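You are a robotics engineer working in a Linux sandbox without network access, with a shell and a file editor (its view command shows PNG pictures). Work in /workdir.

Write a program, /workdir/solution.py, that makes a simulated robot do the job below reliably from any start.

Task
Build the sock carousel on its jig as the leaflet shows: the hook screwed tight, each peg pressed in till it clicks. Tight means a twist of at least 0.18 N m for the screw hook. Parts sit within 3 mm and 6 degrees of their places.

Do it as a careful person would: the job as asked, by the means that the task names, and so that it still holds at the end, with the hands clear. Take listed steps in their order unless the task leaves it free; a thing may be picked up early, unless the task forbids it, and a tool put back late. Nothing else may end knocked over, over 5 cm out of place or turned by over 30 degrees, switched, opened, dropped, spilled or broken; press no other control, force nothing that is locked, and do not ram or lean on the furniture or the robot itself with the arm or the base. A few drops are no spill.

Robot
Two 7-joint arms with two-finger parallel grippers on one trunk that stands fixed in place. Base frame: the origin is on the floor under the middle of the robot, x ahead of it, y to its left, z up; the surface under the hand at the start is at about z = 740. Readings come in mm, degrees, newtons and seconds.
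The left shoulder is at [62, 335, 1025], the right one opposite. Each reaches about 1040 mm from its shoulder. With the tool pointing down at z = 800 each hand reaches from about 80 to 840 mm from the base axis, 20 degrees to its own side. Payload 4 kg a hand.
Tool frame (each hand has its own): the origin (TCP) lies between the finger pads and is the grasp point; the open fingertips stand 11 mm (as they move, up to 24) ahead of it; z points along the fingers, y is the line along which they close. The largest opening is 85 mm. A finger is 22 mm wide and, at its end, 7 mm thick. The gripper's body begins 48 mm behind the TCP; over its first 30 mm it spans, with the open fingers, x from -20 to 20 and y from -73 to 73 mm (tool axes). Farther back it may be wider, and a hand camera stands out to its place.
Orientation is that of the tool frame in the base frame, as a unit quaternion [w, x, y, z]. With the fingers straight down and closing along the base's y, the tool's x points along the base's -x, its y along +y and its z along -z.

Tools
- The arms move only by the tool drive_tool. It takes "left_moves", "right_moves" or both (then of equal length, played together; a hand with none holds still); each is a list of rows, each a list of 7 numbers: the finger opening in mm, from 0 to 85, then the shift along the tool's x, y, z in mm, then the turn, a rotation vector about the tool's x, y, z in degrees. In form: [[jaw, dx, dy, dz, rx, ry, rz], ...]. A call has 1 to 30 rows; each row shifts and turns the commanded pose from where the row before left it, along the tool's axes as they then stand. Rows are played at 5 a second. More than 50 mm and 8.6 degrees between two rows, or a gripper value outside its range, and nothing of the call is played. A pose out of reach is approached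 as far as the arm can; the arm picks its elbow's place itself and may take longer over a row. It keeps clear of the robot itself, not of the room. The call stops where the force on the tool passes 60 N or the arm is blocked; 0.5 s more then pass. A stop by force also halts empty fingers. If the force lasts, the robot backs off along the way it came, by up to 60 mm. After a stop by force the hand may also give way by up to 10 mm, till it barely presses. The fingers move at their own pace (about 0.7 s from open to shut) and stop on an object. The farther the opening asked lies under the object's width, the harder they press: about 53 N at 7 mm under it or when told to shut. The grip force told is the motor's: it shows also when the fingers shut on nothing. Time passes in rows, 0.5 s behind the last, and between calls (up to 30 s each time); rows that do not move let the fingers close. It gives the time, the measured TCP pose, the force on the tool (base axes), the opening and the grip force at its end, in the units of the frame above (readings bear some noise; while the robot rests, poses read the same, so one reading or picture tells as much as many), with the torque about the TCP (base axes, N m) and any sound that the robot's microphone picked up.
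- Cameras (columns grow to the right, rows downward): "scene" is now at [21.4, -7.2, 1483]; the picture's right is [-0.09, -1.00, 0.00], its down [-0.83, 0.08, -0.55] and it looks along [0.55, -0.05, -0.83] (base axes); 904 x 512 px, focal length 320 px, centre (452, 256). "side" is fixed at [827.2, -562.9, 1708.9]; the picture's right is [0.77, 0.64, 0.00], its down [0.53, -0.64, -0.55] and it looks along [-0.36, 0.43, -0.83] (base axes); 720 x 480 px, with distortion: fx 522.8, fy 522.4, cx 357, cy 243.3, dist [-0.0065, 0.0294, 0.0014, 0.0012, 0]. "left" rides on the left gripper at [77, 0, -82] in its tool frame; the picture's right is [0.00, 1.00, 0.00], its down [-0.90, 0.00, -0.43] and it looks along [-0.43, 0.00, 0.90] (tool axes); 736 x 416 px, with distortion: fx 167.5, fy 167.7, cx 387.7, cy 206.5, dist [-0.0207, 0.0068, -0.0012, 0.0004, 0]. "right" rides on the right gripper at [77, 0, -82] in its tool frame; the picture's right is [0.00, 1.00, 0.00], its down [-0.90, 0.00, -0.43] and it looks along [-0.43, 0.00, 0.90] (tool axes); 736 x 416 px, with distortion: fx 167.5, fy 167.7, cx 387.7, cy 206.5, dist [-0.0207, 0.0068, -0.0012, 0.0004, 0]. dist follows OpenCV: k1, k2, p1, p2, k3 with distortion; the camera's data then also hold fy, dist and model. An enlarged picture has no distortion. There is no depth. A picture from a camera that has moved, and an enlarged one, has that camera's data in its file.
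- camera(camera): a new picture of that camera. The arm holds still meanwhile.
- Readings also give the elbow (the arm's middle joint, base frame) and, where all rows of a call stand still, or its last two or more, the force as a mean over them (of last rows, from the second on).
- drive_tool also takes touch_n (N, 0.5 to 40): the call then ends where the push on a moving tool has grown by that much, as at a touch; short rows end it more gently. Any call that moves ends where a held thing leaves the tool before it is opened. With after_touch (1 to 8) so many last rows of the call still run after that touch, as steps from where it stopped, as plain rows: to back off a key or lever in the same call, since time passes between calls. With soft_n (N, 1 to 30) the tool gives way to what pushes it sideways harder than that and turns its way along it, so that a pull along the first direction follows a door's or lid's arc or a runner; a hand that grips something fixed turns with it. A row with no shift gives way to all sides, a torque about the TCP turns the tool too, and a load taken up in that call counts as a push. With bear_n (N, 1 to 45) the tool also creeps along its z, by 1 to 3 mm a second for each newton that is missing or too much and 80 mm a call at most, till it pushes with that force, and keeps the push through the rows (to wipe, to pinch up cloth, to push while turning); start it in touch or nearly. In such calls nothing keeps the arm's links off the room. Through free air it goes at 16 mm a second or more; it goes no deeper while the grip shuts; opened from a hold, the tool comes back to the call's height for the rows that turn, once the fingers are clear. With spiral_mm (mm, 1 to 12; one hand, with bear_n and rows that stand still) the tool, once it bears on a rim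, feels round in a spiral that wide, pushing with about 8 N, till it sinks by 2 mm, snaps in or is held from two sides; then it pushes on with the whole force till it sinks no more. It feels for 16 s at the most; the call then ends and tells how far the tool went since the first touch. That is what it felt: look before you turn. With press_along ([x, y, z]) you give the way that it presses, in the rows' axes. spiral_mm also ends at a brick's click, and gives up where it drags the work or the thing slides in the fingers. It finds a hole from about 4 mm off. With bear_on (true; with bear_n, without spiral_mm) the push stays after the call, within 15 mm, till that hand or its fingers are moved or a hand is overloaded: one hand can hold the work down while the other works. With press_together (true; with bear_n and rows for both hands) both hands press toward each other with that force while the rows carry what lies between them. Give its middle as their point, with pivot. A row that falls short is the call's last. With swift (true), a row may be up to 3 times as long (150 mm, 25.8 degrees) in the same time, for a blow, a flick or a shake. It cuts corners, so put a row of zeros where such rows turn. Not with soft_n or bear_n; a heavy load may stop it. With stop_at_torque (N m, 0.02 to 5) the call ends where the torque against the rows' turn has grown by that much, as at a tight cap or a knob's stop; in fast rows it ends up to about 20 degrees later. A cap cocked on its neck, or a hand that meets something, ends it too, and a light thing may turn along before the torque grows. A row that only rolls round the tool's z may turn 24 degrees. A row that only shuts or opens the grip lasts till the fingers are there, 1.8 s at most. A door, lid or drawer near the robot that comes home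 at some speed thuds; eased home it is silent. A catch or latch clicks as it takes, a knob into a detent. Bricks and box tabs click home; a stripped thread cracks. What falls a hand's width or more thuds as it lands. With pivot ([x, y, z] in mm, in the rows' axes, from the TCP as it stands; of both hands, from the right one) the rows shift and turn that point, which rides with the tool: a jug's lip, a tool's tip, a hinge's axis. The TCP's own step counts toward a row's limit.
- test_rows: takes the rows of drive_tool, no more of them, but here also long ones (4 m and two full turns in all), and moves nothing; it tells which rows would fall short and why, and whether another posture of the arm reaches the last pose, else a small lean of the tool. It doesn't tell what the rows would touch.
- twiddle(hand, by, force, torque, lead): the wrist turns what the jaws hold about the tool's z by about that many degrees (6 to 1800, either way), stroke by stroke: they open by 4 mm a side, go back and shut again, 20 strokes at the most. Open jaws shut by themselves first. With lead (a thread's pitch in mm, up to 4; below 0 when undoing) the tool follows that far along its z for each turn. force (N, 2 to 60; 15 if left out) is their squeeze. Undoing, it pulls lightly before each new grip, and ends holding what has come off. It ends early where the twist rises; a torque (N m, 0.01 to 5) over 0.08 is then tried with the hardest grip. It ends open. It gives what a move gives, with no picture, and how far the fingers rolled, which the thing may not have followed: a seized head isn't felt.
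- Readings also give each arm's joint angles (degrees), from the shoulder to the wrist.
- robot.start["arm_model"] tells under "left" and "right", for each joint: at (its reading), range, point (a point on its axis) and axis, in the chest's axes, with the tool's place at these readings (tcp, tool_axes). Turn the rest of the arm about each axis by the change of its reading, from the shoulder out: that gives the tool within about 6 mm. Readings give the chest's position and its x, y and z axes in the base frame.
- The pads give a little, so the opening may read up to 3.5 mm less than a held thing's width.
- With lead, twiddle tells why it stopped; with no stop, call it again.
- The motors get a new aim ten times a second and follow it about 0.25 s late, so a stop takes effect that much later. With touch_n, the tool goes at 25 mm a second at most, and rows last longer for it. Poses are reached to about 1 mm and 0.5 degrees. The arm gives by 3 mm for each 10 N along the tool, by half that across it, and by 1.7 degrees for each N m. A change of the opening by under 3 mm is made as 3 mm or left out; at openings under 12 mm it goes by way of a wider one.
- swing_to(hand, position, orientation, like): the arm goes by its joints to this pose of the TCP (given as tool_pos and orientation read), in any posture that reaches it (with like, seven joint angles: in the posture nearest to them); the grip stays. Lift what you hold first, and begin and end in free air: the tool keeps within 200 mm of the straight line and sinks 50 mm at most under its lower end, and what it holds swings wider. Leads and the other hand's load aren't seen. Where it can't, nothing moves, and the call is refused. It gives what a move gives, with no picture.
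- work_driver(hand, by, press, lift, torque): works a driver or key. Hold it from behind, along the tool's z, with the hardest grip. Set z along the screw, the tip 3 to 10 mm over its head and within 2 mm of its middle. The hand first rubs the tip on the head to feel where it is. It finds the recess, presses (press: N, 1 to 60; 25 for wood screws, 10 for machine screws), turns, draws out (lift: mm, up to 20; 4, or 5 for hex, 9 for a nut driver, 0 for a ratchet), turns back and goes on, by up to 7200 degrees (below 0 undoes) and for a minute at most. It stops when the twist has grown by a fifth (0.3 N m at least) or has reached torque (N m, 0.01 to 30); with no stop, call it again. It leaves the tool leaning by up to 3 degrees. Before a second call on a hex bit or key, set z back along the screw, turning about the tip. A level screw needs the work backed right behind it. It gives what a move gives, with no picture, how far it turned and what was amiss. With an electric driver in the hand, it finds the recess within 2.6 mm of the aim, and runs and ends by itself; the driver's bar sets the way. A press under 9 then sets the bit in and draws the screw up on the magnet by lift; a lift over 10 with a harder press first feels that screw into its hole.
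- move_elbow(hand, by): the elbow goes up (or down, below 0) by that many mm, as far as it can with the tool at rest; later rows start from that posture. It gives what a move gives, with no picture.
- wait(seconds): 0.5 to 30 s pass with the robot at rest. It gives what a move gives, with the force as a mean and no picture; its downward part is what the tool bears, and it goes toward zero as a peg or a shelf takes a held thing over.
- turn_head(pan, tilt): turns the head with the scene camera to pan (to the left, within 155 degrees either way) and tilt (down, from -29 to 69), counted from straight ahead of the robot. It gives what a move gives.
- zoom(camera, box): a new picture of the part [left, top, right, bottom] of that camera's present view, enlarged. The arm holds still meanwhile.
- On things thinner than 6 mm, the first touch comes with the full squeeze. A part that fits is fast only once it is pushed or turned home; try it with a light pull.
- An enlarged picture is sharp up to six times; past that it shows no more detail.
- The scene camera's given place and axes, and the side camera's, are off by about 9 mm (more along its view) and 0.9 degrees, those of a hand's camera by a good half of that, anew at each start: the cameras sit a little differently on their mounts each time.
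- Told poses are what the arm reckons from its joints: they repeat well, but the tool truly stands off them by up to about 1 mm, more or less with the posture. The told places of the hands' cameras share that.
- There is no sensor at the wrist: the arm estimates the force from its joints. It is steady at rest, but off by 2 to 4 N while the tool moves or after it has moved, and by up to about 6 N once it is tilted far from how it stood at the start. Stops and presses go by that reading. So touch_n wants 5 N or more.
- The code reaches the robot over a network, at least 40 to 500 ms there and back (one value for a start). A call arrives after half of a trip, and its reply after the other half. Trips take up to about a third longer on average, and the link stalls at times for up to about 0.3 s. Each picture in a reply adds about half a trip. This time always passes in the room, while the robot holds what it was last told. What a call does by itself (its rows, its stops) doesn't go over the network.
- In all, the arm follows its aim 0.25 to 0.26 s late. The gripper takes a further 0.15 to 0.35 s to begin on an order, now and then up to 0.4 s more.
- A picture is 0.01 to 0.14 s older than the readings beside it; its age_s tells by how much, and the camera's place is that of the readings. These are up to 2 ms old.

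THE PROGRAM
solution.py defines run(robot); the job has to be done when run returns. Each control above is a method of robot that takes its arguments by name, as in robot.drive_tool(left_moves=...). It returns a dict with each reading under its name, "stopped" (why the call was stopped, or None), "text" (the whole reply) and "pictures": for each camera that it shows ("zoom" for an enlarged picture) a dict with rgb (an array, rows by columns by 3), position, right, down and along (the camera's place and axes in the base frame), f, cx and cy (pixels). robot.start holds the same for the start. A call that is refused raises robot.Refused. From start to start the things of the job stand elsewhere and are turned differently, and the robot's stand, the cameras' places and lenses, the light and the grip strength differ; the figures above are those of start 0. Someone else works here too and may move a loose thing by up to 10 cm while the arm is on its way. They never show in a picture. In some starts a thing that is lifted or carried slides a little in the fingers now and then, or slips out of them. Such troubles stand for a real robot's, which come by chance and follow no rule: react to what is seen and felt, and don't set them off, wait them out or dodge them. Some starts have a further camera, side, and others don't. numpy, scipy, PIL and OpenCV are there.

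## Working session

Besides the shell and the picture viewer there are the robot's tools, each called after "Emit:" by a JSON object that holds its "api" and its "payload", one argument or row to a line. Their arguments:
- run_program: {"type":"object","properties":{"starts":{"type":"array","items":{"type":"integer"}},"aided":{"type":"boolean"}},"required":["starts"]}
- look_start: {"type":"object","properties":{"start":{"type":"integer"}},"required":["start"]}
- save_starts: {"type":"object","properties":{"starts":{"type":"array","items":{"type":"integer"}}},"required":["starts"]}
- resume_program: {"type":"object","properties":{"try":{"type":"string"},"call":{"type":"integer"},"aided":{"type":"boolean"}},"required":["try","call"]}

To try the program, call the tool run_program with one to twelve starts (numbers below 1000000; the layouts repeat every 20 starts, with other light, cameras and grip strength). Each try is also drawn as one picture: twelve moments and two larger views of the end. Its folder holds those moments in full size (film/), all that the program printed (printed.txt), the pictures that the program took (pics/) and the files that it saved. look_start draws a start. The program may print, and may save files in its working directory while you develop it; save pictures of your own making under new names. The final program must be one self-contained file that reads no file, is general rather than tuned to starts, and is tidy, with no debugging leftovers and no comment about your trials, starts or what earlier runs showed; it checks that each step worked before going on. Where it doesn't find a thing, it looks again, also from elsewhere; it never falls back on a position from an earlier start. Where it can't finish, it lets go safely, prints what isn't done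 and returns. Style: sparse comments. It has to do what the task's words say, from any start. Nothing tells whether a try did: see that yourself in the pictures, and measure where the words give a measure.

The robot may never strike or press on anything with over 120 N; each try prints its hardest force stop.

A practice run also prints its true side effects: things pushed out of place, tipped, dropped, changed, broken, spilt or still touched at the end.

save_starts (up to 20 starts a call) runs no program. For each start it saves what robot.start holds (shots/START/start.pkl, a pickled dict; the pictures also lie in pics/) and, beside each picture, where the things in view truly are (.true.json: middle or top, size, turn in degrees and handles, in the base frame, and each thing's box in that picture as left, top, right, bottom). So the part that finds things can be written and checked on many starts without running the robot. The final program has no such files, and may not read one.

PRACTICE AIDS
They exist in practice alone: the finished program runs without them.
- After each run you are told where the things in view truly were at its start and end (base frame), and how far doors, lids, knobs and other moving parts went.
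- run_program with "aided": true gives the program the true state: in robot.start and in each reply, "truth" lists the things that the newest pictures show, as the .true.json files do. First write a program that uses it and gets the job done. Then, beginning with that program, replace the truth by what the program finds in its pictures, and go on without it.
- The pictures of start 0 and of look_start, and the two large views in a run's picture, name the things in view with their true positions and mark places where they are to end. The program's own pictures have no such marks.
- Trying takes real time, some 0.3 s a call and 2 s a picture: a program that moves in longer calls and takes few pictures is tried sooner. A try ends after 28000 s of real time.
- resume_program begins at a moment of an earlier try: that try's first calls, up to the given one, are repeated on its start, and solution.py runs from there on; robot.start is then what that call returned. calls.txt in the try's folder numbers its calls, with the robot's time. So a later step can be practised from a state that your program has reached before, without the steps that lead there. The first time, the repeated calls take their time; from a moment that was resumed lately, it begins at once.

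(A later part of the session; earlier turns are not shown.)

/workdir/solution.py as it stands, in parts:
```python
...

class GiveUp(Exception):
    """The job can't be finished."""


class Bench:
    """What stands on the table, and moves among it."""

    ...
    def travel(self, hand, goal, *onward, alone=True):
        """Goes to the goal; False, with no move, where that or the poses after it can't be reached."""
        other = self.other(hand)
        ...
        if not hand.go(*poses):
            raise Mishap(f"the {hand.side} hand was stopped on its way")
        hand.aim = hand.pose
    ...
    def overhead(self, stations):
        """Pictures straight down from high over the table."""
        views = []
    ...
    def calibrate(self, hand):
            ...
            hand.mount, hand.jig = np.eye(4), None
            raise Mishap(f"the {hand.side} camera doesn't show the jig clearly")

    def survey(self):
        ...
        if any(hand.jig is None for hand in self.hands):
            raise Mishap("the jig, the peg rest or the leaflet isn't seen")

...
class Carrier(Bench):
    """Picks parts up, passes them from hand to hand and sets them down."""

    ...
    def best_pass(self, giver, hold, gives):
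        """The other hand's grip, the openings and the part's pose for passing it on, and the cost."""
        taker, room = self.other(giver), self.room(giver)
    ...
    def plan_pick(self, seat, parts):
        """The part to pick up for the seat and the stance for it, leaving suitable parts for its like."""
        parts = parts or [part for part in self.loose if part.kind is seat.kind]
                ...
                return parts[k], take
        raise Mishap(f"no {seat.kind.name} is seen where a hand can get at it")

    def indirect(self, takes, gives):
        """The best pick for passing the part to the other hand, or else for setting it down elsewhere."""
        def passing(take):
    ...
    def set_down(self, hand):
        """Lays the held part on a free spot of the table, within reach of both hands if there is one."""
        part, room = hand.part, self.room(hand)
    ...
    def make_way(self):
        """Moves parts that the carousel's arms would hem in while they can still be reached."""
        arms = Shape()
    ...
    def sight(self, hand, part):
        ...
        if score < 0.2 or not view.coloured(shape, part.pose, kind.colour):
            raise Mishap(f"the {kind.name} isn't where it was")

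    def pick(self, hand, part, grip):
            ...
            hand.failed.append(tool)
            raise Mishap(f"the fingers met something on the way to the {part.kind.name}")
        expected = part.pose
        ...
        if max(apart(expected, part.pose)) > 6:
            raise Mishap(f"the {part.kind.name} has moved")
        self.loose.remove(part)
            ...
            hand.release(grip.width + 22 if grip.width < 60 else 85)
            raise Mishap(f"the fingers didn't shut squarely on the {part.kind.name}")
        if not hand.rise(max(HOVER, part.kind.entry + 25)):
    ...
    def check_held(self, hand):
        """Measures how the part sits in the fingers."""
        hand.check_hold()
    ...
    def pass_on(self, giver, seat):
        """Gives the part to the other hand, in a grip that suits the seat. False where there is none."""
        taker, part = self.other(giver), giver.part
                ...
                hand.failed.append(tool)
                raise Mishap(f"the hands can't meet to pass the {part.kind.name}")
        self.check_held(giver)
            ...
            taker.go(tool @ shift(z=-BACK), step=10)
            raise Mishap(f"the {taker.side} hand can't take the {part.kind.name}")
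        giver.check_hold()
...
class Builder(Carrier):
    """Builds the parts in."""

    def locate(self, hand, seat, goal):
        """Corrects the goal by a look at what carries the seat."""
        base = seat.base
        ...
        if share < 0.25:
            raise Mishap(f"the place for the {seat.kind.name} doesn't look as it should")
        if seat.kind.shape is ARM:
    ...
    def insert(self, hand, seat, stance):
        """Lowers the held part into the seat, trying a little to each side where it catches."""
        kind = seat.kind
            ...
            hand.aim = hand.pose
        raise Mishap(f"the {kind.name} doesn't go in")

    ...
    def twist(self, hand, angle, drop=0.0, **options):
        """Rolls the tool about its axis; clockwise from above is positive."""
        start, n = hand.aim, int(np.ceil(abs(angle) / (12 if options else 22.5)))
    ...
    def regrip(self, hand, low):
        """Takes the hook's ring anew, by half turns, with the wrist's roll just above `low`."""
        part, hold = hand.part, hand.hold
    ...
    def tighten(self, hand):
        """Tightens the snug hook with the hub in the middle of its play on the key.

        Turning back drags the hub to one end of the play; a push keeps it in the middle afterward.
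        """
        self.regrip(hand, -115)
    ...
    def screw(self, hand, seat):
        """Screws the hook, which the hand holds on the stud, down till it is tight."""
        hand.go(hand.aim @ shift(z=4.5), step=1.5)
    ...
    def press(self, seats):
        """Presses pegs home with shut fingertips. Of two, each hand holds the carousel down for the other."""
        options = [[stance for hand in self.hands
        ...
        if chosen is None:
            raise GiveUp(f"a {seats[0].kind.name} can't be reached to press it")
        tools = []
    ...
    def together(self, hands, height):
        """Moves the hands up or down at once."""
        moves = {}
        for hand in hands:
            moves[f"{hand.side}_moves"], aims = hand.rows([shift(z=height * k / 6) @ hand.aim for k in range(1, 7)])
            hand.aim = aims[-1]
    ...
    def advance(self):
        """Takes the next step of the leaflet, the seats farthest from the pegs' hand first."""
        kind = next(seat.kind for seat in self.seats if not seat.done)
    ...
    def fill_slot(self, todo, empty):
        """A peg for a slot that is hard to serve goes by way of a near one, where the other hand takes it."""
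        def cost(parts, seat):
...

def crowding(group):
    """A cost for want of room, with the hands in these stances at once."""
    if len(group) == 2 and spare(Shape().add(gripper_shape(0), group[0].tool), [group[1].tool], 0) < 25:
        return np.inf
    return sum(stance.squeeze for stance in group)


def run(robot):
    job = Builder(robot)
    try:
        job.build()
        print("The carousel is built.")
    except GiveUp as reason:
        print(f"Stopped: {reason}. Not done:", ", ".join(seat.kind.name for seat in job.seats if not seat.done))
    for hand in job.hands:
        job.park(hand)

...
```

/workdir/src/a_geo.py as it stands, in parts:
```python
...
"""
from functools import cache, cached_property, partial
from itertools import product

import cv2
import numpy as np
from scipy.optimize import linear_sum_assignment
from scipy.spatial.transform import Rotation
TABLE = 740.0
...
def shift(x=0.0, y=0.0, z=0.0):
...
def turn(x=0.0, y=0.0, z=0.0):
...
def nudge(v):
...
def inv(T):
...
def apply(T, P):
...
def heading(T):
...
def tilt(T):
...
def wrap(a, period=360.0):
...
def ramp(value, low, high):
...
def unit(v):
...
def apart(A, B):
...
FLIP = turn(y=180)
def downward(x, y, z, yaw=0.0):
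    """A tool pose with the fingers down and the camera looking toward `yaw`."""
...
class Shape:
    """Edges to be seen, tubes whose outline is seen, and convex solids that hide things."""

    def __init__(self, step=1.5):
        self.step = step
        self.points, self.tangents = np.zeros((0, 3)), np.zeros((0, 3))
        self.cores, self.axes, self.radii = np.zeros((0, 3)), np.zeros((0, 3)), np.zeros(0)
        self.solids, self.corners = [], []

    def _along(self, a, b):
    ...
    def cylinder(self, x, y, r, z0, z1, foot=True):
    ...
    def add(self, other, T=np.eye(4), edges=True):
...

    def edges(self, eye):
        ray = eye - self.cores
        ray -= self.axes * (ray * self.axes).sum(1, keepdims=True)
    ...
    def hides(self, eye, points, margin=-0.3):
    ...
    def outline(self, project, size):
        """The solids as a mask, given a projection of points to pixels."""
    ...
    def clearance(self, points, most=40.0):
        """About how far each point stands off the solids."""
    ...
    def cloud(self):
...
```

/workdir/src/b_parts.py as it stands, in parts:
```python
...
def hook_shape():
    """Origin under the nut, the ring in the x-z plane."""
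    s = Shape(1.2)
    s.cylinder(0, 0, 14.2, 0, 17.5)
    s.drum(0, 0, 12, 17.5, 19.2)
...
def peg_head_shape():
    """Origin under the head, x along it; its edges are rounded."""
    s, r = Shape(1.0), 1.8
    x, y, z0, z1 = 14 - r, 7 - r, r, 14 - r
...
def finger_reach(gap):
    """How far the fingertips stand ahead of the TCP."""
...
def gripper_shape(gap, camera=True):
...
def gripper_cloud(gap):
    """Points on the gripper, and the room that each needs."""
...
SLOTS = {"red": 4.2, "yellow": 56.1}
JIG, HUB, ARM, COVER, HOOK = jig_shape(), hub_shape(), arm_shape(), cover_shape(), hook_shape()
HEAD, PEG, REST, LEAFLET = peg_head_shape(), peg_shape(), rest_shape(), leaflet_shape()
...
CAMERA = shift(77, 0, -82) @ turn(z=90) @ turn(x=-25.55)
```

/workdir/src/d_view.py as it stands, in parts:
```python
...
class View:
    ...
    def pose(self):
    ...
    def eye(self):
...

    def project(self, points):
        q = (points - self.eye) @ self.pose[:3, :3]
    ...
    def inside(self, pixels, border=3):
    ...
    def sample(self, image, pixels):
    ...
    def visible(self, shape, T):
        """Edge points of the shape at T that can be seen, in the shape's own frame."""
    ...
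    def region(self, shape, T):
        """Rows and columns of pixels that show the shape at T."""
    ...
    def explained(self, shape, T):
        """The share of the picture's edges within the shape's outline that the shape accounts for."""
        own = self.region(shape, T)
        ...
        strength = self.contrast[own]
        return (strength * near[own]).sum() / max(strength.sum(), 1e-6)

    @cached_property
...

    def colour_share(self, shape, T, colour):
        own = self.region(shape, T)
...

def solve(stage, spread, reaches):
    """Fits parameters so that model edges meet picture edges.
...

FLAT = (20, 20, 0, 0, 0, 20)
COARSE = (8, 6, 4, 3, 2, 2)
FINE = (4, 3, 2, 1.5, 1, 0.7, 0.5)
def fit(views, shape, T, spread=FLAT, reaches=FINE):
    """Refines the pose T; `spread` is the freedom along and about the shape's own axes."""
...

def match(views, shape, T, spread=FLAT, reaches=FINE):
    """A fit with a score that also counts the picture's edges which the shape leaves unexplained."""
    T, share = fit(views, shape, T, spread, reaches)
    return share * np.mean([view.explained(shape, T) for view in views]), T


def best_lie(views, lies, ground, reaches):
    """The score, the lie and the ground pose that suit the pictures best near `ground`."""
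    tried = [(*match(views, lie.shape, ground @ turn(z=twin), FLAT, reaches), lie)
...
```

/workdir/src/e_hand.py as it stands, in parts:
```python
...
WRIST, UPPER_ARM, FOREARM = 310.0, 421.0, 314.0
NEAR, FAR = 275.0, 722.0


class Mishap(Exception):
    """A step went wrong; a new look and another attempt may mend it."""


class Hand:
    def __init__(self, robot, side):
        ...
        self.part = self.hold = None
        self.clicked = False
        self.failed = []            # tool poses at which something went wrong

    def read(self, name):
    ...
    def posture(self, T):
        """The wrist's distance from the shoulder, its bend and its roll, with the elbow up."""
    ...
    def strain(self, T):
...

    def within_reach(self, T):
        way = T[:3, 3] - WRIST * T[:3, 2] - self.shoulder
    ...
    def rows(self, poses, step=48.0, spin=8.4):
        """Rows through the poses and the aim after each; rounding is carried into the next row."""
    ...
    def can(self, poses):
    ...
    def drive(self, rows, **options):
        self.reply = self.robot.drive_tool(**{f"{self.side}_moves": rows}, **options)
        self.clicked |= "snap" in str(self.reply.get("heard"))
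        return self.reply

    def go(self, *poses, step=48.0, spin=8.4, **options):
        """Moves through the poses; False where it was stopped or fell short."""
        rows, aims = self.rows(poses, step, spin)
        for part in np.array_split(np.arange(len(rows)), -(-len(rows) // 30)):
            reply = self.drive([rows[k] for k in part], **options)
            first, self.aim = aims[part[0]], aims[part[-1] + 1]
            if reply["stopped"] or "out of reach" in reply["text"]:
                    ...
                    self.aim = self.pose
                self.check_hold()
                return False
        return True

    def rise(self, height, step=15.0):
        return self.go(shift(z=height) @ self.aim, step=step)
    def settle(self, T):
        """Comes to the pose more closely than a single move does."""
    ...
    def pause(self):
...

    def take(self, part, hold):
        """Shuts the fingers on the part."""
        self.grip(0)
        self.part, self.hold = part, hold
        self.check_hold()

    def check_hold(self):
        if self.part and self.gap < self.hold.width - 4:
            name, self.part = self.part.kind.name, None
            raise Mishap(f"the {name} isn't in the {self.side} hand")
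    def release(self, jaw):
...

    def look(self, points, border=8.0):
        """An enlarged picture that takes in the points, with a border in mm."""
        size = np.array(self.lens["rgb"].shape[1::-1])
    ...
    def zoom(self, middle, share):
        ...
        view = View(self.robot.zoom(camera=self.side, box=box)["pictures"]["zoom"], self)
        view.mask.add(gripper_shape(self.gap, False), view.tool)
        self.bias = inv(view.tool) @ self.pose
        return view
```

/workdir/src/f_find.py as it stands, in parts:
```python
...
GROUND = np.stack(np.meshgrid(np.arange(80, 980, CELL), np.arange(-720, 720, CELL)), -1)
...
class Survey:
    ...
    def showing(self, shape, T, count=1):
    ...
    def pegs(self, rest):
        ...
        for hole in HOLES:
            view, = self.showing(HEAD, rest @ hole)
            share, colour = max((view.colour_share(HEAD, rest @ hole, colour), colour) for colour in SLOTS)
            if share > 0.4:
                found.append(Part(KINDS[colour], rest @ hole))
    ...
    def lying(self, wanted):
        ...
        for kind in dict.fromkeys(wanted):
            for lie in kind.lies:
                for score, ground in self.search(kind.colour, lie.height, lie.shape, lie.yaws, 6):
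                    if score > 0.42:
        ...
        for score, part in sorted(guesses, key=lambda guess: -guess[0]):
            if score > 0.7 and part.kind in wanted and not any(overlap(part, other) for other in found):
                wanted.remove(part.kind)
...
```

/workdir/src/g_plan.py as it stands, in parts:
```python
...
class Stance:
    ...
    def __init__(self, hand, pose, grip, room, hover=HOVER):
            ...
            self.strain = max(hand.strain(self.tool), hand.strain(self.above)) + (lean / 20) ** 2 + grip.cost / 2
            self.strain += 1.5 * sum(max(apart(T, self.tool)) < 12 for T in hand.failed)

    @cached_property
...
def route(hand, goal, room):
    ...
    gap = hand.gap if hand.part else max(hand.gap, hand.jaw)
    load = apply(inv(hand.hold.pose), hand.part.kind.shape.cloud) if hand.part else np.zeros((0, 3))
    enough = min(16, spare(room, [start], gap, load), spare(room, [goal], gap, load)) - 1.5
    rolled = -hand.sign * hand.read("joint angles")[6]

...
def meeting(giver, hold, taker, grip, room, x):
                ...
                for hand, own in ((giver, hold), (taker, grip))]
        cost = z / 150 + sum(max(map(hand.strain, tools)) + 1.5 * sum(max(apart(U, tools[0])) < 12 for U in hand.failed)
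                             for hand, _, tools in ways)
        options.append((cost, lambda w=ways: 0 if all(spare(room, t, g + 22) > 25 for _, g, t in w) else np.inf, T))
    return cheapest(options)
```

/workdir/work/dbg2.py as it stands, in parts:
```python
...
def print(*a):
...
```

View /workdir/work/o.png

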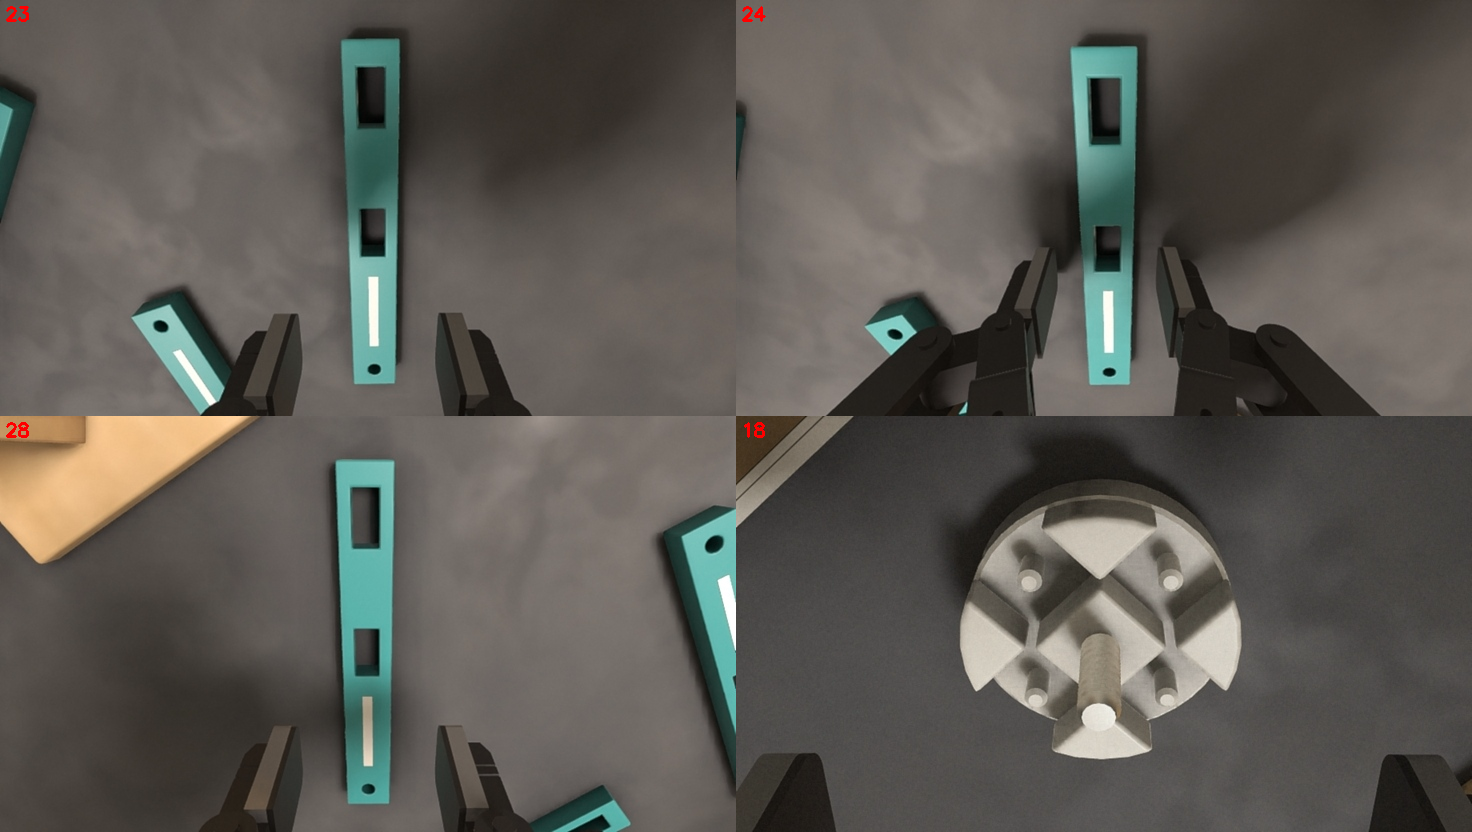

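```bash
cd /workdir && python work/st.py 031 && python - <<'E'
import re
def sub(path, pairs):
    s = open(path).read()
    for a, b in pairs:
        assert s.count(a) == 1, (path, a, s.count(a))
        s = s.replace(a, b)
    open(path, 'w').write(s)

sub('src/a_geo.py', [
("from itertools import product\n", "from itertools import islice, product\n"),
("from scipy.optimize", "from scipy import ndimage\nfrom scipy.optimize"),
('''    """Edges to be seen, tubes whose outline is seen, and convex solids that hide things."""

    def __init__(self, step=1.5):
        self.step = step
''', '''    """Edges to be seen, tubes whose outline is seen, and convex solids that hide things.

    `detail` is the share of the real thing's edges that the shape holds.
    """

    def __init__(self, step=1.5, detail=0.85):
        self.step, self.detail = step, detail
'''),
('''    def edges(self, eye):
''', '''    def moved(self, T):
        return Shape(detail=self.detail).add(self, T)

    def edges(self, eye):
'''),
])
sub('src/b_parts.py', [
('''    s = Shape(1.2)
    s.cylinder(0, 0, 14.2, 0, 17.5)''', '''    s = Shape(1.2, 0.35)
    s.cylinder(0, 0, 14.2, 0, 17.5)'''),
("s, r = Shape(1.0), 1.8", "s, r = Shape(1.0, 0.5), 1.8"),
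])
E
cat > src/c_kinds.py <<'E'
# ---------------------------------------------------------------- kinds of parts and their seats

class Lie:
    """A usual way for a part to lie on the table.

    `height` is that of its upper side, `yaws` are the turns that give outlines of their own, and
    `twins` the further turns that only its marks tell apart.
    """

    def __init__(self, shape, pose, height, yaws=range(0, 360, 10), twins=(0,)):
        self.shape, self.pose = shape.moved(pose), pose
        self.height, self.yaws, self.twins = height, yaws, twins


class Grip:
    """The tool's pose in the part's frame."""

    def __init__(self, pose, width, cost=0.0):
        self.pose, self.width, self.cost = pose, width, cost


def pinches(tips, width, yaws=(0, 180), leans=(0, 9, -9, 17, -17, 25, -25), cost=0.0, lie=np.eye(4)):
    """Grips from above with the fingertips at `tips`, leaning about the line along which they close."""
    return [Grip(inv(lie) @ shift(*tips) @ shift(z=11 * abs(np.sin(np.radians(lean)))) @ turn(z=yaw) @ turn(y=lean)
                 @ downward(0, 0, finger_reach(width)), width, cost) for yaw in yaws for lean in leans]


def diameters(z, width, cost=0.0):
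    return [((0, 0, z), turn(z=a)[:3, 0], width, cost) for a in range(0, 180, 15)]


class Kind:
    """A kind of part.

    `handles` are (point, closing line, width, cost) for gripping it however it lies. It fits its seat
    at the `turns`, enters it `entry` higher up, and is in once it stands less than `slack` too high.
    """

    def __init__(self, name, shape, colour, lies, grips, handles, turns, entry, slack):
        self.name, self.shape, self.colour = name, shape, colour
        self.lies, self.grips, self.handles = lies, grips, handles
        self.turns, self.entry, self.slack = turns, entry, slack


def hub_kind():
    lies = [Lie(HUB, np.eye(4), 16, (0,), (0, 22, 45, 67))]
    grips = pinches((0, 0, 3), 58, range(45, 360, 90))
    grips += pinches((0, 0, 3), 58, [a for a in range(0, 360, 15) if a % 90 != 45], cost=0.5)
    return Kind("hub", HUB, "white", lies, grips, diameters(6, 58) + diameters(38, 8, 1), range(0, 360, 90), 8, 4)


def arm_kind():
    lies = [Lie(ARM, np.eye(4), 12, range(0, 180, 4), (0, 180)),
            Lie(ARM, shift(z=12) @ turn(x=180), 12, (), (0, 180))]
    grips = [grip for x, cost in ((-8, 0), (7, 0.3), (-26, 0.6)) for grip in pinches((x, 0, 2.5), 20, cost=cost)]
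    handles = [((x, 0, 6), line, width, abs(x) / 40) for x in (-55, -26, 0, 30, 60)
               for line, width in (((0, 1, 0), 20), ((0, 0, 1), 12))]
    return Kind("arm", ARM, "teal", lies, grips, handles, (0,), 12, 3.5)


def cover_kind():
    lies = [Lie(COVER, np.eye(4), 10, (0,))]
    handles = diameters(5, 58) + [(apply(turn(z=a), (20, 0, 5)), (0, 0, 1), 10, 1) for a in range(0, 360, 45)]
    return Kind("cover", COVER, "white", lies, pinches((0, 0, 2), 58, range(0, 360, 20)), handles,
                range(0, 360, 40), 24, 4)


def hook_kind():
    lies = [Lie(HOOK, shift(-35, 0, 14.4) @ turn(y=96) @ turn(z=roll), 12) for roll in (73, -73)]
    grips = list(RING_GRIPS)
    for lie in lies:
        grips += pinches((-26, 0, 3.5), 28, lie=lie.pose)
    for roll in range(3, 360, 10):
        grips += pinches((9.6, 0, 4.5), 19, (90, 270), (0,), 1.0, turn(y=90) @ turn(z=roll))
    handles = diameters(9, 28) + [((0, 0, 9.6), (0, 0, 1), 19, 2), ((0, 0, 76), (0, 1, 0), 7, 2)]
    return Kind("hook", HOOK, "teal", lies, grips, handles, range(0, 360, 20), 14, 3)


def peg_kind(colour):
    handles = [((0, 0, -17), (1, 0, 0), 19, 0), ((0, 0, -24), (0, 1, 0), 9, 0.5),
               ((0, 0, 7), (0, 1, 0), 14, 1), ((0, 0, 7), (1, 0, 0), 28, 1)]
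    return Kind(colour + " peg", PEG, colour, [], pinches((0, 0, 3), 14), handles, (0, 180), 61, 12)


RING_GRIPS = pinches((0, 0, 41), 7, leans=(0,))
THUMBS = [grip for yaw in range(0, 360, 90) for lean in (0, 9, -9, 17, -17)
          for grip in pinches((-6 * np.sign(lean), 0, 14.9), 0, (0,), (lean,), yaw % 180 / 300, turn(z=yaw))]
KINDS = {"hub": hub_kind(), "arm": arm_kind(), "cover": cover_kind(), "hook": hook_kind(),
         "red": peg_kind("red"), "yellow": peg_kind("yellow")}


class Part:
    """A part that isn't built in; `lie` is None unless it lies on the table in a usual way."""

    def __init__(self, kind, pose, lie=None):
        self.kind, self.pose, self.lie = kind, pose, lie

    @property
    def middle(self):
        return apply(self.pose, self.kind.shape.cloud.mean(0))

    def grips(self):
        grips = list(self.kind.grips)
        if tilt(self.pose) < 6 or (self.lie and self.lie.yaws):
            return grips
        up = self.pose[2, :3]
        for point, line, width, cost in self.kind.handles:
            if abs(up @ line) < 0.55:
                across = unit(np.cross(line, up))
                frame = shift(*point)
                frame[:3, :3] = np.c_[across, line, np.cross(across, line)]
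                grips += [grip for grip in pinches((0, 0, -3.5), width, cost=cost, lie=inv(frame))
                          if self.kind.shape.clearance(apply(grip.pose, gripper_cloud(width + 8)[0])).min() > 0]
        return grips


class Seat:
    """A place in the carousel, in the jig's frame, and the seat whose part carries it."""

    def __init__(self, kind, place, base=None):
        self.kind, self.place, self.base = KINDS[kind], place, base
        self.filled = self.done = False


def carousel():
    hub = Seat("hub", shift(z=69.8))
    arms = [Seat("arm", turn(z=90 * k) @ shift(86.1, 0, 82.4), hub) for k in range(4)]
    cover = Seat("cover", shift(z=94.6), hub)
    pegs = [Seat(colour, arm.place @ shift(x, 0, 12), arm) for colour, x in SLOTS.items() for arm in arms]
    return [hub, *arms, cover, Seat("hook", shift(z=104.6), cover), *pegs]


E
```

```text
('check_held', 'arm') 28 share [0.85 0.86 0.94] expl [0.82 0.84 0.88] prod [0.74 0.76 0.77 0.77]
('check_held', 'cover') 7 share [0.94 0.94 0.96] expl [0.78 0.79 0.86] prod [0.77 0.81 0.81 0.83]
('check_held', 'hook') 21 share [0.85 0.86 0.94] expl [0.3  0.31 0.41] prod [0.29 0.29 0.32 0.33]
('check_held', 'hub') 7 share [0.73 0.74 0.79] expl [0.81 0.82 0.84] prod [0.62 0.62 0.66 0.66]
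('check_held', 'peg') 91 share [0.79 0.86 0.93] expl [0.26 0.34 0.51] prod [0.25 0.29 0.29 0.29]
('inspect', 'arm') 28 share [0.87 0.89 0.93] expl [0.85 0.91 0.96] prod [0.78 0.84 0.85 0.85]
('inspect', 'cover') 7 share [0.9  0.91 0.97] expl [0.91 0.91 0.95] prod [0.85 0.86 0.88 0.9 ]
('inspect', 'hub') 7 share [0.8  0.8  0.83] expl [0.8  0.81 0.82] prod [0.66 0.66 0.66 0.69]
('inspect', 'peg') 53 share [0.62 0.92 0.94] expl [0.46 0.5  0.85] prod [0.29 0.43 0.46 0.46]
('locate', 'arm') 10 share [0.89 0.9  0.95] expl [0.74 0.74 0.78] prod [0.69 0.7  0.71 0.71]
('locate', 'cover') 7 share [0.89 0.89 0.93] expl [0.72 0.76 0.88] prod [0.64 0.82 0.82 0.83]
('locate', 'hook') 7 share [0.9  0.9  0.95] expl [0.52 0.54 0.69] prod [0.5  0.54 0.62 0.62]
('locate', 'hub') 7 share [0.67 0.67 0.73] expl [0.81 0.82 0.83] prod [0.56 0.56 0.58 0.61]
('locate', 'peg') 91 share [0.68 0.8  0.94] expl [0.5  0.53 0.84] prod [0.37 0.38 0.4  0.42]
('locate', 'press') 60 share [0.87 0.88 0.95] expl [0.6  0.66 0.78] prod [0.56 0.59 0.61 0.61]
('pass_on', 'hook') 7 share [0.73 0.74 0.85] expl [0.76 0.77 0.79] prod [0.57 0.58 0.69 0.7 ]
('sight', 'arm') 56 share [0.71 0.8  0.9 ] expl [0.86 0.88 0.94] prod [0.66 0.67 0.7  0.77]
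('sight', 'cover') 14 share [0.71 0.72 0.92] expl [0.91 0.92 0.96] prod [0.7  0.7  0.72 0.72]
('sight', 'hook') 16 share [0.63 0.68 0.78] expl [0.28 0.3  0.38] prod [0.19 0.22 0.22 0.23]
('sight', 'hub') 18 share [0.78 0.79 0.84] expl [0.83 0.83 0.88] prod [0.69 0.69 0.69 0.7 ]
('sight', 'peg') 112 share [0.74 0.9  0.95] expl [0.56 0.61 0.78] prod [0.52 0.53 0.55 0.55]
```

```bash
cd /workdir && cat > work/ed.py <<'E'
def sub(path, pairs):
    s = open(path).read()
    for a, b in pairs:
        assert s.count(a) == 1, (path, a, s.count(a))
        s = s.replace(a, b)
    open(path, 'w').write(s)
def between_(path, start, end, new):
    """replace from `start` (inclusive) up to `end` (exclusive; None = end of file)"""
    s = open(path).read()
    assert s.count(start) == 1, (path, start, s.count(start))
    i = s.index(start); j = len(s) if end is None else s.index(end, i + 1)
    open(path, 'w').write(s[:i] + new + s[j:])
E
python - <<'E'
exec(open('work/ed.py').read())
sub('src/d_view.py', [
('''        """The share of the picture's edges within the shape's outline that the shape accounts for."""''',
 '''        """How much of the picture's edges within its outline the shape accounts for, and of how much."""'''),
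("        return (strength * near[own]).sum() / max(strength.sum(), 1e-6)\n",
 "        return np.array([(strength * near[own]).sum(), strength.sum()])\n"),
])
between_('src/d_view.py', "    def colour_share(self", "def solve(", '''
def colour_share(views, shape, T, colour):
    tints = np.concatenate([view.tints[colour][view.region(shape, T)] for view in views])
    return tints.mean() if len(tints) > 20 else 0.0


def coloured(views, kind, T):
    if kind.colour == "white":      # in shadow it looks like the table
        return colour_share(views, kind.shape, T, "teal") < 0.25
    return colour_share(views, kind.shape, T, kind.colour) > 0.5


''')
between_('src/d_view.py', "def match(", "def best_lie(", '''def match(views, shape, T, spread=FLAT, reaches=FINE):
    """A fit with a score, up to 1, that also counts the picture's edges which the shape leaves unexplained."""
    T, share = fit(views, shape, T, spread, reaches)
    explained, of = sum(view.explained(shape, T) for view in views)
    return share * np.sqrt(min(explained / (of * shape.detail + 1e-6), 1)), T


''')
sub('src/d_view.py', [("FLAT = (20, 20, 0, 0, 0, 20)\n", "SURE = 0.45     # the score from which a match is believed\nFLAT = (20, 20, 0, 0, 0, 20)\n")])

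# ---- hands
sub('src/e_hand.py', [
("NEAR, FAR = 275.0, 722.0\n", "NEAR, FAR = 275.0, 722.0\nPARKED = [-30, 15, -10, 95, 2, 71, -10]\n"),
('''    """A step went wrong; a new look and another attempt may mend it."""
''', '''    """A step went wrong, perhaps at a spot; a new look and another attempt may mend it."""

    def __init__(self, text, spot=None):
        super().__init__(text)
        self.spot = spot


class Blocked(Mishap):
    """A hand can't get somewhere, but nothing has changed."""
'''),
('''        self.clicked = False
        self.failed = []            # tool poses at which something went wrong
''', '''        self.clicks = 0
        self.misses = 0             # how often the held part failed to go in
        self.failed = []            # tool poses at which something went wrong
'''),
('''    def within_reach(self, T):''', '''    def doubt(self, T):
        return 2.5 * sum(distance < 25 and angle < 12 for distance, angle in (apart(T, U) for U in self.failed))

    def within_reach(self, T):'''),
('''        self.reply = self.robot.drive_tool(**{f"{self.side}_moves": rows}, **options)
        self.clicked |= "snap" in str(self.reply.get("heard"))
        return self.reply
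''', '''        self.reply = self.robot.drive_tool(**{f"{self.side}_moves": rows}, **options)
        self.clicks += str(self.reply.get("heard")).count("snap")
        return self.reply

    def swing(self, T, joints):
        x, y, z, w = Rotation.from_matrix(T[:3, :3]).as_quat().tolist()
        self.reply = self.robot.swing_to(hand=self.side, position=T[:3, 3].tolist(), orientation=[w, x, y, z],
                                         like=joints)
        self.aim = self.pose
'''),
('''                self.check_hold()
                return False
        return True
''', '''                self.check_hold()
                return False
        self.check_hold()
        return True
'''),
('''        self.part, self.hold = part, hold
        self.check_hold()

    def check_hold(self):
        if self.part and self.gap < self.hold.width - 4:
''', '''        self.part, self.hold, self.misses = part, hold, 0
        self.check_hold()

    def check_hold(self):
        if self.part and (self.gap < self.hold.width - 4 or "left the tool" in str(self.reply["stopped"])):
'''),
('''    def look(self, points, border=8.0):
''', '''    @property
    def load(self):
        """The held part in the tool's frame."""
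        return self.part.kind.shape.moved(inv(self.hold.pose)) if self.part else Shape()

    def look(self, points, border=8.0):
'''),
("        view.mask.add(gripper_shape(self.gap, False), view.tool)\n",
 "        view.mask.add(gripper_shape(self.gap, False), view.tool).add(self.load, view.tool, False)\n"),
])

# ---- finding
sub('src/f_find.py', [
("            view, = self.showing(HEAD, rest @ hole)\n            share, colour = max((view.colour_share(HEAD, rest @ hole, colour), colour) for colour in SLOTS)\n",
 "            views = self.showing(HEAD, rest @ hole)\n            share, colour = max((colour_share(views, HEAD, rest @ hole, colour), colour) for colour in SLOTS)\n"),
("            for lie in kind.lies:\n                for score, ground in", "            for lie in (lie for lie in kind.lies if lie.yaws):\n                for score, ground in"),
("if score > 0.7 and part.kind in wanted", "if score > 0.85 and part.kind in wanted"),
])
s = open('src/f_find.py').read().rstrip('\n')
open('src/f_find.py', 'w').write(s + '''


def carve(views, colour, points, alike):
    """Which points may, and which seem to, lie in something of this colour other than the things `alike`."""
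    seen, agree, fresh = np.zeros((3, len(points)))
    for view in views:
        pixels = view.project(points)
        clear = view.inside(pixels) & ~view.mask.hides(view.eye, points, 1.0)
        tinted = clear & (view.sample(view.tints[colour].astype(np.float32), pixels) > 0.35)
        known = cv2.dilate(alike.outline(view.project, view.size), None, iterations=3)
        seen += clear
        agree += tinted
        fresh += tinted & (view.sample(known, pixels) == 0)
    may = agree >= 0.8 * seen
    return may, may & (fresh >= 2)


def lattice(low, high, step):
    return np.stack(np.meshgrid(*[np.arange(a, b, step) for a, b in zip(low, high)], indexing="ij"), -1)


def lumps(grid, solid):
    """The connected sets of solid points, the largest first."""
    labels, count = ndimage.label(solid.reshape(grid.shape[:3]), np.ones((3, 3, 3)))
    sizes = np.bincount(labels.ravel(), minlength=count + 1)[1:]
    return [grid[labels == k + 1] for k in np.argsort(-sizes)[:8] if sizes[k] >= 5]


def traces(views, colour, alike):
    """Spots, on the table or up on something, where an unknown thing of this colour seems to be."""
    grid = lattice((*GROUND[0, 0], TABLE + 4), (*GROUND[-1, -1], TABLE + 150), 7)
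    return [lump.mean(0) for lump in lumps(grid, carve(views, colour, grid.reshape(-1, 3), alike)[1])]


def likely_poses(shape, grid, may, lump, count):
    """Poses in which the shape covers the lump and keeps to where it may be, found by random climbs."""
    rng, step = np.random.default_rng(0), grid[0, 0, 1, 2] - grid[0, 0, 0, 2]
    middle = shape.cloud.mean(0)
    own = lattice(shape.cloud.min(0) - 30, shape.cloud.max(0) + 30, 2)
    gaps = np.maximum(shape.clearance(own.reshape(-1, 3)), 0).reshape(own.shape[:3])
    body, lump = rng.choice(own[gaps == 0], 120) - middle, rng.choice(lump, 120)
    outside = ndimage.distance_transform_edt(~may.reshape(grid.shape[:3])) * step

    def read(field, cells):
        return ndimage.map_coordinates(field, np.moveaxis(cells, -1, 0), order=1, mode="nearest").mean(1)

    def cost(turns, places):
        R = turns.as_matrix()
        world = body @ R.transpose(0, 2, 1) + places[:, None]
        inner = (lump - places[:, None]) @ R + middle
        return (read(outside, (world - grid[0, 0, 0]) / step) + np.maximum(TABLE - world[..., 2], 0).mean(1)
                + 0.5 * read(gaps, (inner - own[0, 0, 0]) / 2))

    turns, places = Rotation.from_quat(rng.normal(size=(200, 4))), np.tile(lump.mean(0), (200, 1))
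    costs = cost(turns, places)
    for size in np.geomspace(1, 0.05, 250):
        tried = (Rotation.from_rotvec(rng.normal(0, 0.5 * size, (200, 3))) * turns,
                 places + rng.normal(0, 7 * size, (200, 3)))
        new = cost(*tried)
        better = (new < costs)[:, None]
        turns = Rotation.from_quat(np.where(better, tried[0].as_quat(), turns.as_quat()))
        places, costs = np.where(better, tried[1], places), np.minimum(new, costs)
    poses = []
    for k in np.argsort(costs):
        T = shift(*places[k]) @ turn(*turns[int(k)].as_rotvec(degrees=True)) @ shift(*-middle)
        if len(poses) < count and all(apart(T, U)[0] > 8 or apart(T, U)[1] > 18 for U in poses):
            poses.append(T)
    return poses


def stray_pose(views, kind, spot, alike):
    """The score and the pose of a part that lies in any way near the spot."""
    grid = lattice((*spot[:2] - 100, TABLE + 1.5), (*spot[:2] + 100, TABLE + 200), 3)
    may, seems = carve(views, kind.colour, grid.reshape(-1, 3), alike)
    found = lumps(grid, seems)
    if not found:
        return 0.0, None
    lump = max(found, key=lambda points: len(points) ** 0.5 / (25 + np.linalg.norm(points.mean(0) - spot)))
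    free = (6, 6, 6, 12, 12, 12)
    rough = [match(views[::2], kind.shape, T, free, COARSE) for T in likely_poses(kind.shape, grid, may, lump, 24)]
    rough.sort(key=lambda entry: -entry[0])
    return max((match(views, kind.shape, T, free) for _, T in rough[:4]), key=lambda entry: entry[0])


''')

# ---- planning
sub('src/g_plan.py', [
("            self.strain += 1.5 * sum(max(apart(T, self.tool)) < 12 for T in hand.failed)\n", "            self.strain += hand.doubt(self.tool)\n"),
("    load = apply(inv(hand.hold.pose), hand.part.kind.shape.cloud) if hand.part else np.zeros((0, 3))\n", "    load = hand.load.cloud\n"),
('''        cost = z / 150 + sum(max(map(hand.strain, tools)) + 1.5 * sum(max(apart(U, tools[0])) < 12 for U in hand.failed)
                             for hand, _, tools in ways)
''', '''        cost = z / 150 + sum(max(map(hand.strain, tools)) + hand.doubt(tools[0]) for hand, _, tools in ways)
'''),
])
s = open('src/g_plan.py').read().rstrip('\n')
open('src/g_plan.py', 'w').write(s + '''


def crowding(group):
    """A cost for want of room, with the hands in these stances at once."""
    cost = sum(stance.squeeze for stance in group)
    if len(group) == 2:
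        a, b = group
        crossed = a.hand.sign * (a.tool - b.tool)[1, 3] < 0
        if crossed or spare(Shape().add(gripper_shape(0), a.tool), [b.tool], 0) < 25:
            return np.inf
        cost += sum(abs(stance.hand.posture(stance.tool)[2]) for stance in group) / 180
    return cost


''')
E
cat > src/h_job.py <<'E'
# ---------------------------------------------------------------- the job

class GiveUp(Exception):
    """The job can't be finished."""


def sits(views, kind, goal):
    """Whether the pictures show a part of this kind in its seat."""
    score, T = match(views, kind.shape, goal, (2, 2, 3, 2, 2, 4), (6, *FINE))
    return score > SURE and within(kind, T, goal) and coloured(views, kind, T)


def within(kind, T, goal):
    heights = (apply(T, kind.shape.cloud) - apply(goal, kind.shape.cloud))[:, 2]
    return np.abs(heights).max() < kind.slack and np.linalg.norm((T - goal)[:2, 3]) < 5


class Bench:
    """What stands on the table, and moves among it."""

    def __init__(self, robot):
        self.robot = robot
        self.hands = [Hand(robot, "left"), Hand(robot, "right")]
        self.jig = self.rest = self.leaflet = None
        self.seats = carousel()
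        self.loose = []
        self.doubted = []       # spots where a part wasn't what it had seemed from above

    def other(self, hand):
        return self.hands[hand is self.hands[0]]

    def holder(self):
        return next((hand for hand in self.hands if hand.part), None)

    def room(self, hand, without=None, colour=None):
        """All that stands on the table but one part or seat, or only what has the colour."""
        jig = self.jig if hand.jig is None else hand.jig
        things = [(JIG, jig, "wood"), (REST, self.rest, "wood"), (LEAFLET, self.leaflet, "white")]
        things += [(part.kind.shape, part.pose, part.kind.colour) for part in self.loose if part is not without]
        things += [(seat.kind.shape, jig @ seat.place, seat.kind.colour)
                   for seat in self.seats if seat.filled and seat is not without]
        s = Shape()
        for shape, T, own in things:
            if T is not None and colour in (None, own):
                s.add(shape, T, False)
        return s

    def masked(self, views, without=None):
        return [view.behind(self.room(view.hand, without)) for view in views]

    def travel(self, hand, goal, *onward, alone=True):
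        """Goes to the goal; False, with no move, where that or the poses after it can't be reached."""
        other = self.other(hand)
        if alone:
            self.park(other)
        poses = route(hand, goal, self.room(hand).add(gripper_shape(other.gap), other.pose).add(other.load, other.pose))
        if poses is None or not hand.can([*poses, *onward]):
            return False
        if not hand.go(*poses):
            raise Mishap(f"the {hand.side} hand was stopped on its way")
        hand.aim = hand.pose
        return True

    def approach(self, stance, alone=True):
        if not self.travel(stance.hand, stance.above, stance.tool, alone=alone):
            stance.hand.failed.append(stance.tool)
            raise Blocked(f"the {stance.hand.side} hand can't get there that way")

    def park(self, hand):
        """Takes the hand out of the way, and its arm back into the usual posture."""
        goal = downward(430, 480 * hand.sign, 1020, 180 + 30 * hand.sign)
        if apart(hand.pose, goal)[0] > 30 and not self.travel(hand, goal, alone=False):
            hand.go(hand.within_reach(shift(z=max(1060 - hand.aim[2, 3], 0)) @ hand.aim), step=20)
        elif np.abs(np.subtract(hand.read("joint angles"), PARKED))[:6].max() < 100:
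            return
        hand.swing(goal, PARKED)

    def overhead(self, stations):
        """Pictures straight down from high over the table."""
        views = []
        for hand in self.hands:
            for x, y in stations:
                poses = [downward(x, y * hand.sign, 1080, yaw) for yaw in (90, -90)]
                if self.travel(hand, min(poses, key=lambda T: apart(T, hand.pose)[1] + 20 * hand.strain(T))):
                    views.append(hand.zoom((hand.lens["cx"], 0), 0.6))
        return views

    def circle(self, hand, middle, points):
        """Pictures of the points from all round."""
        room, views = self.room(hand), []
        outward = np.degrees(np.arctan2(*(middle - hand.shoulder)[1::-1]))
        sense = np.sign(hand.posture(hand.pose)[2]) or 1
        for roll, lean in zip(np.linspace(140, -140, 7) * sense, (18, -15, 15, -20, 0, 20, -15)):
            for distance, share in product((250, 320), (1, 0.5, 0, -0.5)):
                T = turn(z=outward + 180 + roll) @ turn(y=lean * share) @ FLIP @ CAMERA
                T = hand.within_reach(shift(*middle - T[:3, 3]) @ T @ shift(z=-distance) @ inv(CAMERA))
                if spare(room, [T], 85, hand.load.cloud) > 20 and hand.posture(T)[1] < 112 and self.travel(hand, T):
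                    views.append(hand.look(points, 15))
                    break
        if len(views) < 3:
            raise Mishap(f"the {hand.side} hand finds too few places to look from")
        return views

    def viewer(self, spot):
        return min(self.hands, key=lambda hand: np.linalg.norm(spot - hand.shoulder) + 250 * bool(hand.part))

    def calibrate(self, hand):
        """Finds how the hand's camera truly sits, from pictures of the jig."""
        views = self.circle(hand, apply(self.jig, (0, 0, 50)), apply(self.jig, JIG.cloud))
        views = [view.behind(REST.moved(self.rest)) for view in views]

        def stage(v):
            hand.mount, hand.jig = nudge(v[:6]), self.jig @ nudge(v[6:])
            return [(view, JIG, hand.jig) for view in views]

        spread = (5, 5, 7, 0.6, 0.6, 0.6, 12, 12, 3, 0.2, 0.2, 3)
        if solve(stage, spread, (12, 10, 8, 6, 4, 3, 2, 1.5, 1, 0.7, 0.7))[1] < 0.35:
            hand.mount, hand.jig = np.eye(4), None
            raise Mishap(f"the {hand.side} camera doesn't show the jig clearly")

    def survey(self):
        """Finds all that is on the table, looking from more places while something is missing."""
        views, reviewed = [], False
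        for stations in (((480, 80), (480, 380)), ((620, 250), (420, 210)), ((640, 430), (420, 470))):
            views += self.overhead(stations)
            if self.find_stands(views):
                if any(hand.jig is None for hand in self.hands):
                    for hand in self.hands[::-1]:
                        self.calibrate(hand)
                    self.find_stands(views)
                elif not reviewed:
                    views += self.review()
                reviewed = True
                self.find_parts(views)
                self.hunt(views)
                if not self.missing():
                    return
        if not reviewed:
            raise Mishap("the jig, the peg rest or the leaflet isn't seen")

    def find_stands(self, views):
        survey, seen = Survey(views), self.hands[0].jig
        jig = survey.jig() if seen is None else seen
        if jig is None:
            return False
        self.jig = shift(*jig[:2, 3], TABLE) @ turn(z=45 + wrap(heading(jig) - 45, 90))
        survey.known = self.built()
        rest, leaflet = survey.rest(), survey.leaflet()
        self.rest = self.rest if rest is None else rest
        self.leaflet = self.leaflet if leaflet is None else leaflet
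        return self.rest is not None and self.leaflet is not None

    def built(self):
        s = JIG.moved(self.jig)
        for seat in self.seats:
            if seat.filled:
                s.add(seat.kind.shape, self.jig @ seat.place, False)
        return s

    def missing(self):
        """The kinds of the parts that are still needed and haven't been found."""
        wanted = [seat.kind for seat in self.seats if not seat.filled]
        for part in self.loose + [hand.part for hand in self.hands if hand.part]:
            if part.kind in wanted:
                wanted.remove(part.kind)
        return wanted

    def find_parts(self, views):
        """Finds the parts that stand in the rest or lie on the table in a usual way."""
        def trusted(parts):
            return [part for part in parts if all(np.linalg.norm(part.middle - spot) > 25 for spot in self.doubted)]

        survey = Survey(views)
        survey.known = self.built()
        self.loose = trusted(survey.pegs(self.rest))
        survey.known.add(REST, self.rest).add(LEAFLET, self.leaflet)
        self.loose += trusted(survey.lying(self.missing()))

    def hunt(self, views):
        """Looks from all round at whatever has the colour of a missing part."""
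        for kind in dict.fromkeys(self.missing()):
            spots = traces(self.masked(views), kind.colour, self.room(self.hands[0], colour=kind.colour))
            for spot in spots[:self.missing().count(kind) + 2]:
                if kind in self.missing():
                    self.study(kind, spot)

    def study(self, kind, spot):
        hand = self.viewer(spot)
        reach = np.ptp(kind.shape.cloud, axis=0).max() / 2 + 10
        views = self.masked(self.circle(hand, spot, spot + reach * np.vstack([np.eye(3), -np.eye(3)])))
        score, T = stray_pose(views, kind, spot, self.room(hand, colour=kind.colour))
        if score > SURE and coloured(views, kind, T):
            seat = next((seat for seat in self.open_seats() if seat.kind is kind and not seat.filled
                         and any(within(kind, T, hand.jig @ seat.place @ turn(z=a)) for a in kind.turns)), None)
            if seat:
                seat.fill(True)
            else:
                self.loose.append(Part(kind, T))

    def open_seats(self):
        """The seats of the present step, and of the one before while nothing holds its parts down."""
        kinds = list(KINDS.values())
        now = kinds.index(next(seat.kind for seat in self.seats if not seat.done))
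        covered = any(seat.filled for seat in self.seats if seat.kind is kinds[now])
        return [seat for seat in self.seats if seat.kind in kinds[max(now - (not covered), 0):now + 1]
                and seat.kind.shape is not HOOK and not (seat.kind.shape is PEG and seat.done)]

    def review(self, seats=None):
        """Sees which of the seats hold their parts, and returns the pictures."""
        middle = apply(self.jig, (0, 0, 95))
        hand = self.viewer(middle)
        views = self.circle(hand, middle, apply(self.jig, [(150, 0, 95), (0, 150, 95), (-150, 0, 95), (0, -150, 95)]))
        for seat in self.open_seats():
            seat.fill(sits(self.masked(views, seat), seat.kind, hand.jig @ seat.place))
        return views


class Carrier(Bench):
    """Picks parts up, passes them from hand to hand and sets them down."""

    def seat_stances(self, hand, seat, grips):
        goals = [hand.jig @ seat.place @ turn(z=a) for a in seat.kind.turns]
        return stances(hand, goals, grips, self.room(hand), seat.kind.entry + 14)

    def takes(self, part, more=Shape()):
        grips = part.grips()
        return [take for hand in self.hands for take in stances(hand, [part.pose], grips, self.room(hand, part).add(more))]

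    def gives(self, seat):
        return [give for hand in self.hands for give in self.seat_stances(hand, seat, seat.kind.grips)]

    def best_pass(self, giver, hold, gives):
        """The other hand's grip, the openings and the part's pose for passing it on, and the cost."""
        taker, room = self.other(giver), self.room(giver)
        by_grip = {}
        for give in sorted(gives, key=lambda give: give.strain):
            if give.hand is taker:
                by_grip.setdefault(give.grip, []).append(give)
        usable = ((grip, jaws) for grip, options in by_grip.items()
                  if (jaws := passing_jaws(hold, grip)) and easiest(options))
        best, least = None, np.inf
        for grip, jaws in islice(usable, 8):
            pose, cost = meeting(giver, hold, taker, grip, room, max(self.jig[0, 3] - 60, 400))
            if cost + grip.cost < least:
                best, least = (grip, jaws, pose), cost + grip.cost
        return best, least

    def plan_pick(self, seat, parts):
        """The part to pick up for the seat and the stance for it, leaving suitable parts for its like."""
        parts = parts or [part for part in self.loose if part.kind is seat.kind]
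        seats = [seat] + [s for s in self.seats if s.kind is seat.kind and not s.filled and s is not seat]
        takes, gives = [self.takes(part) for part in parts], [self.gives(s) for s in seats[:len(parts)]]
        costs = [[min(direct(mine, ends)[1], 12) for mine in takes] for ends in gives]
        first = linear_sum_assignment(costs)[1][0] if parts else None
        in_the_way = [np.linalg.norm(part.middle[:2] - self.jig[:2, 3]) < 170 and not part.lie for part in parts]
        for k in sorted(range(len(parts)), key=lambda k: (not in_the_way[k], k != first)):
            take = direct(takes[k], gives[0])[0] or self.indirect(takes[k], gives[0])
            if take:
                return parts[k], take
        raise Mishap(f"no {seat.kind.name} is seen where a hand can get at it")

    def indirect(self, takes, gives):
        """The best pick for passing the part to the other hand, or else for setting it down elsewhere."""
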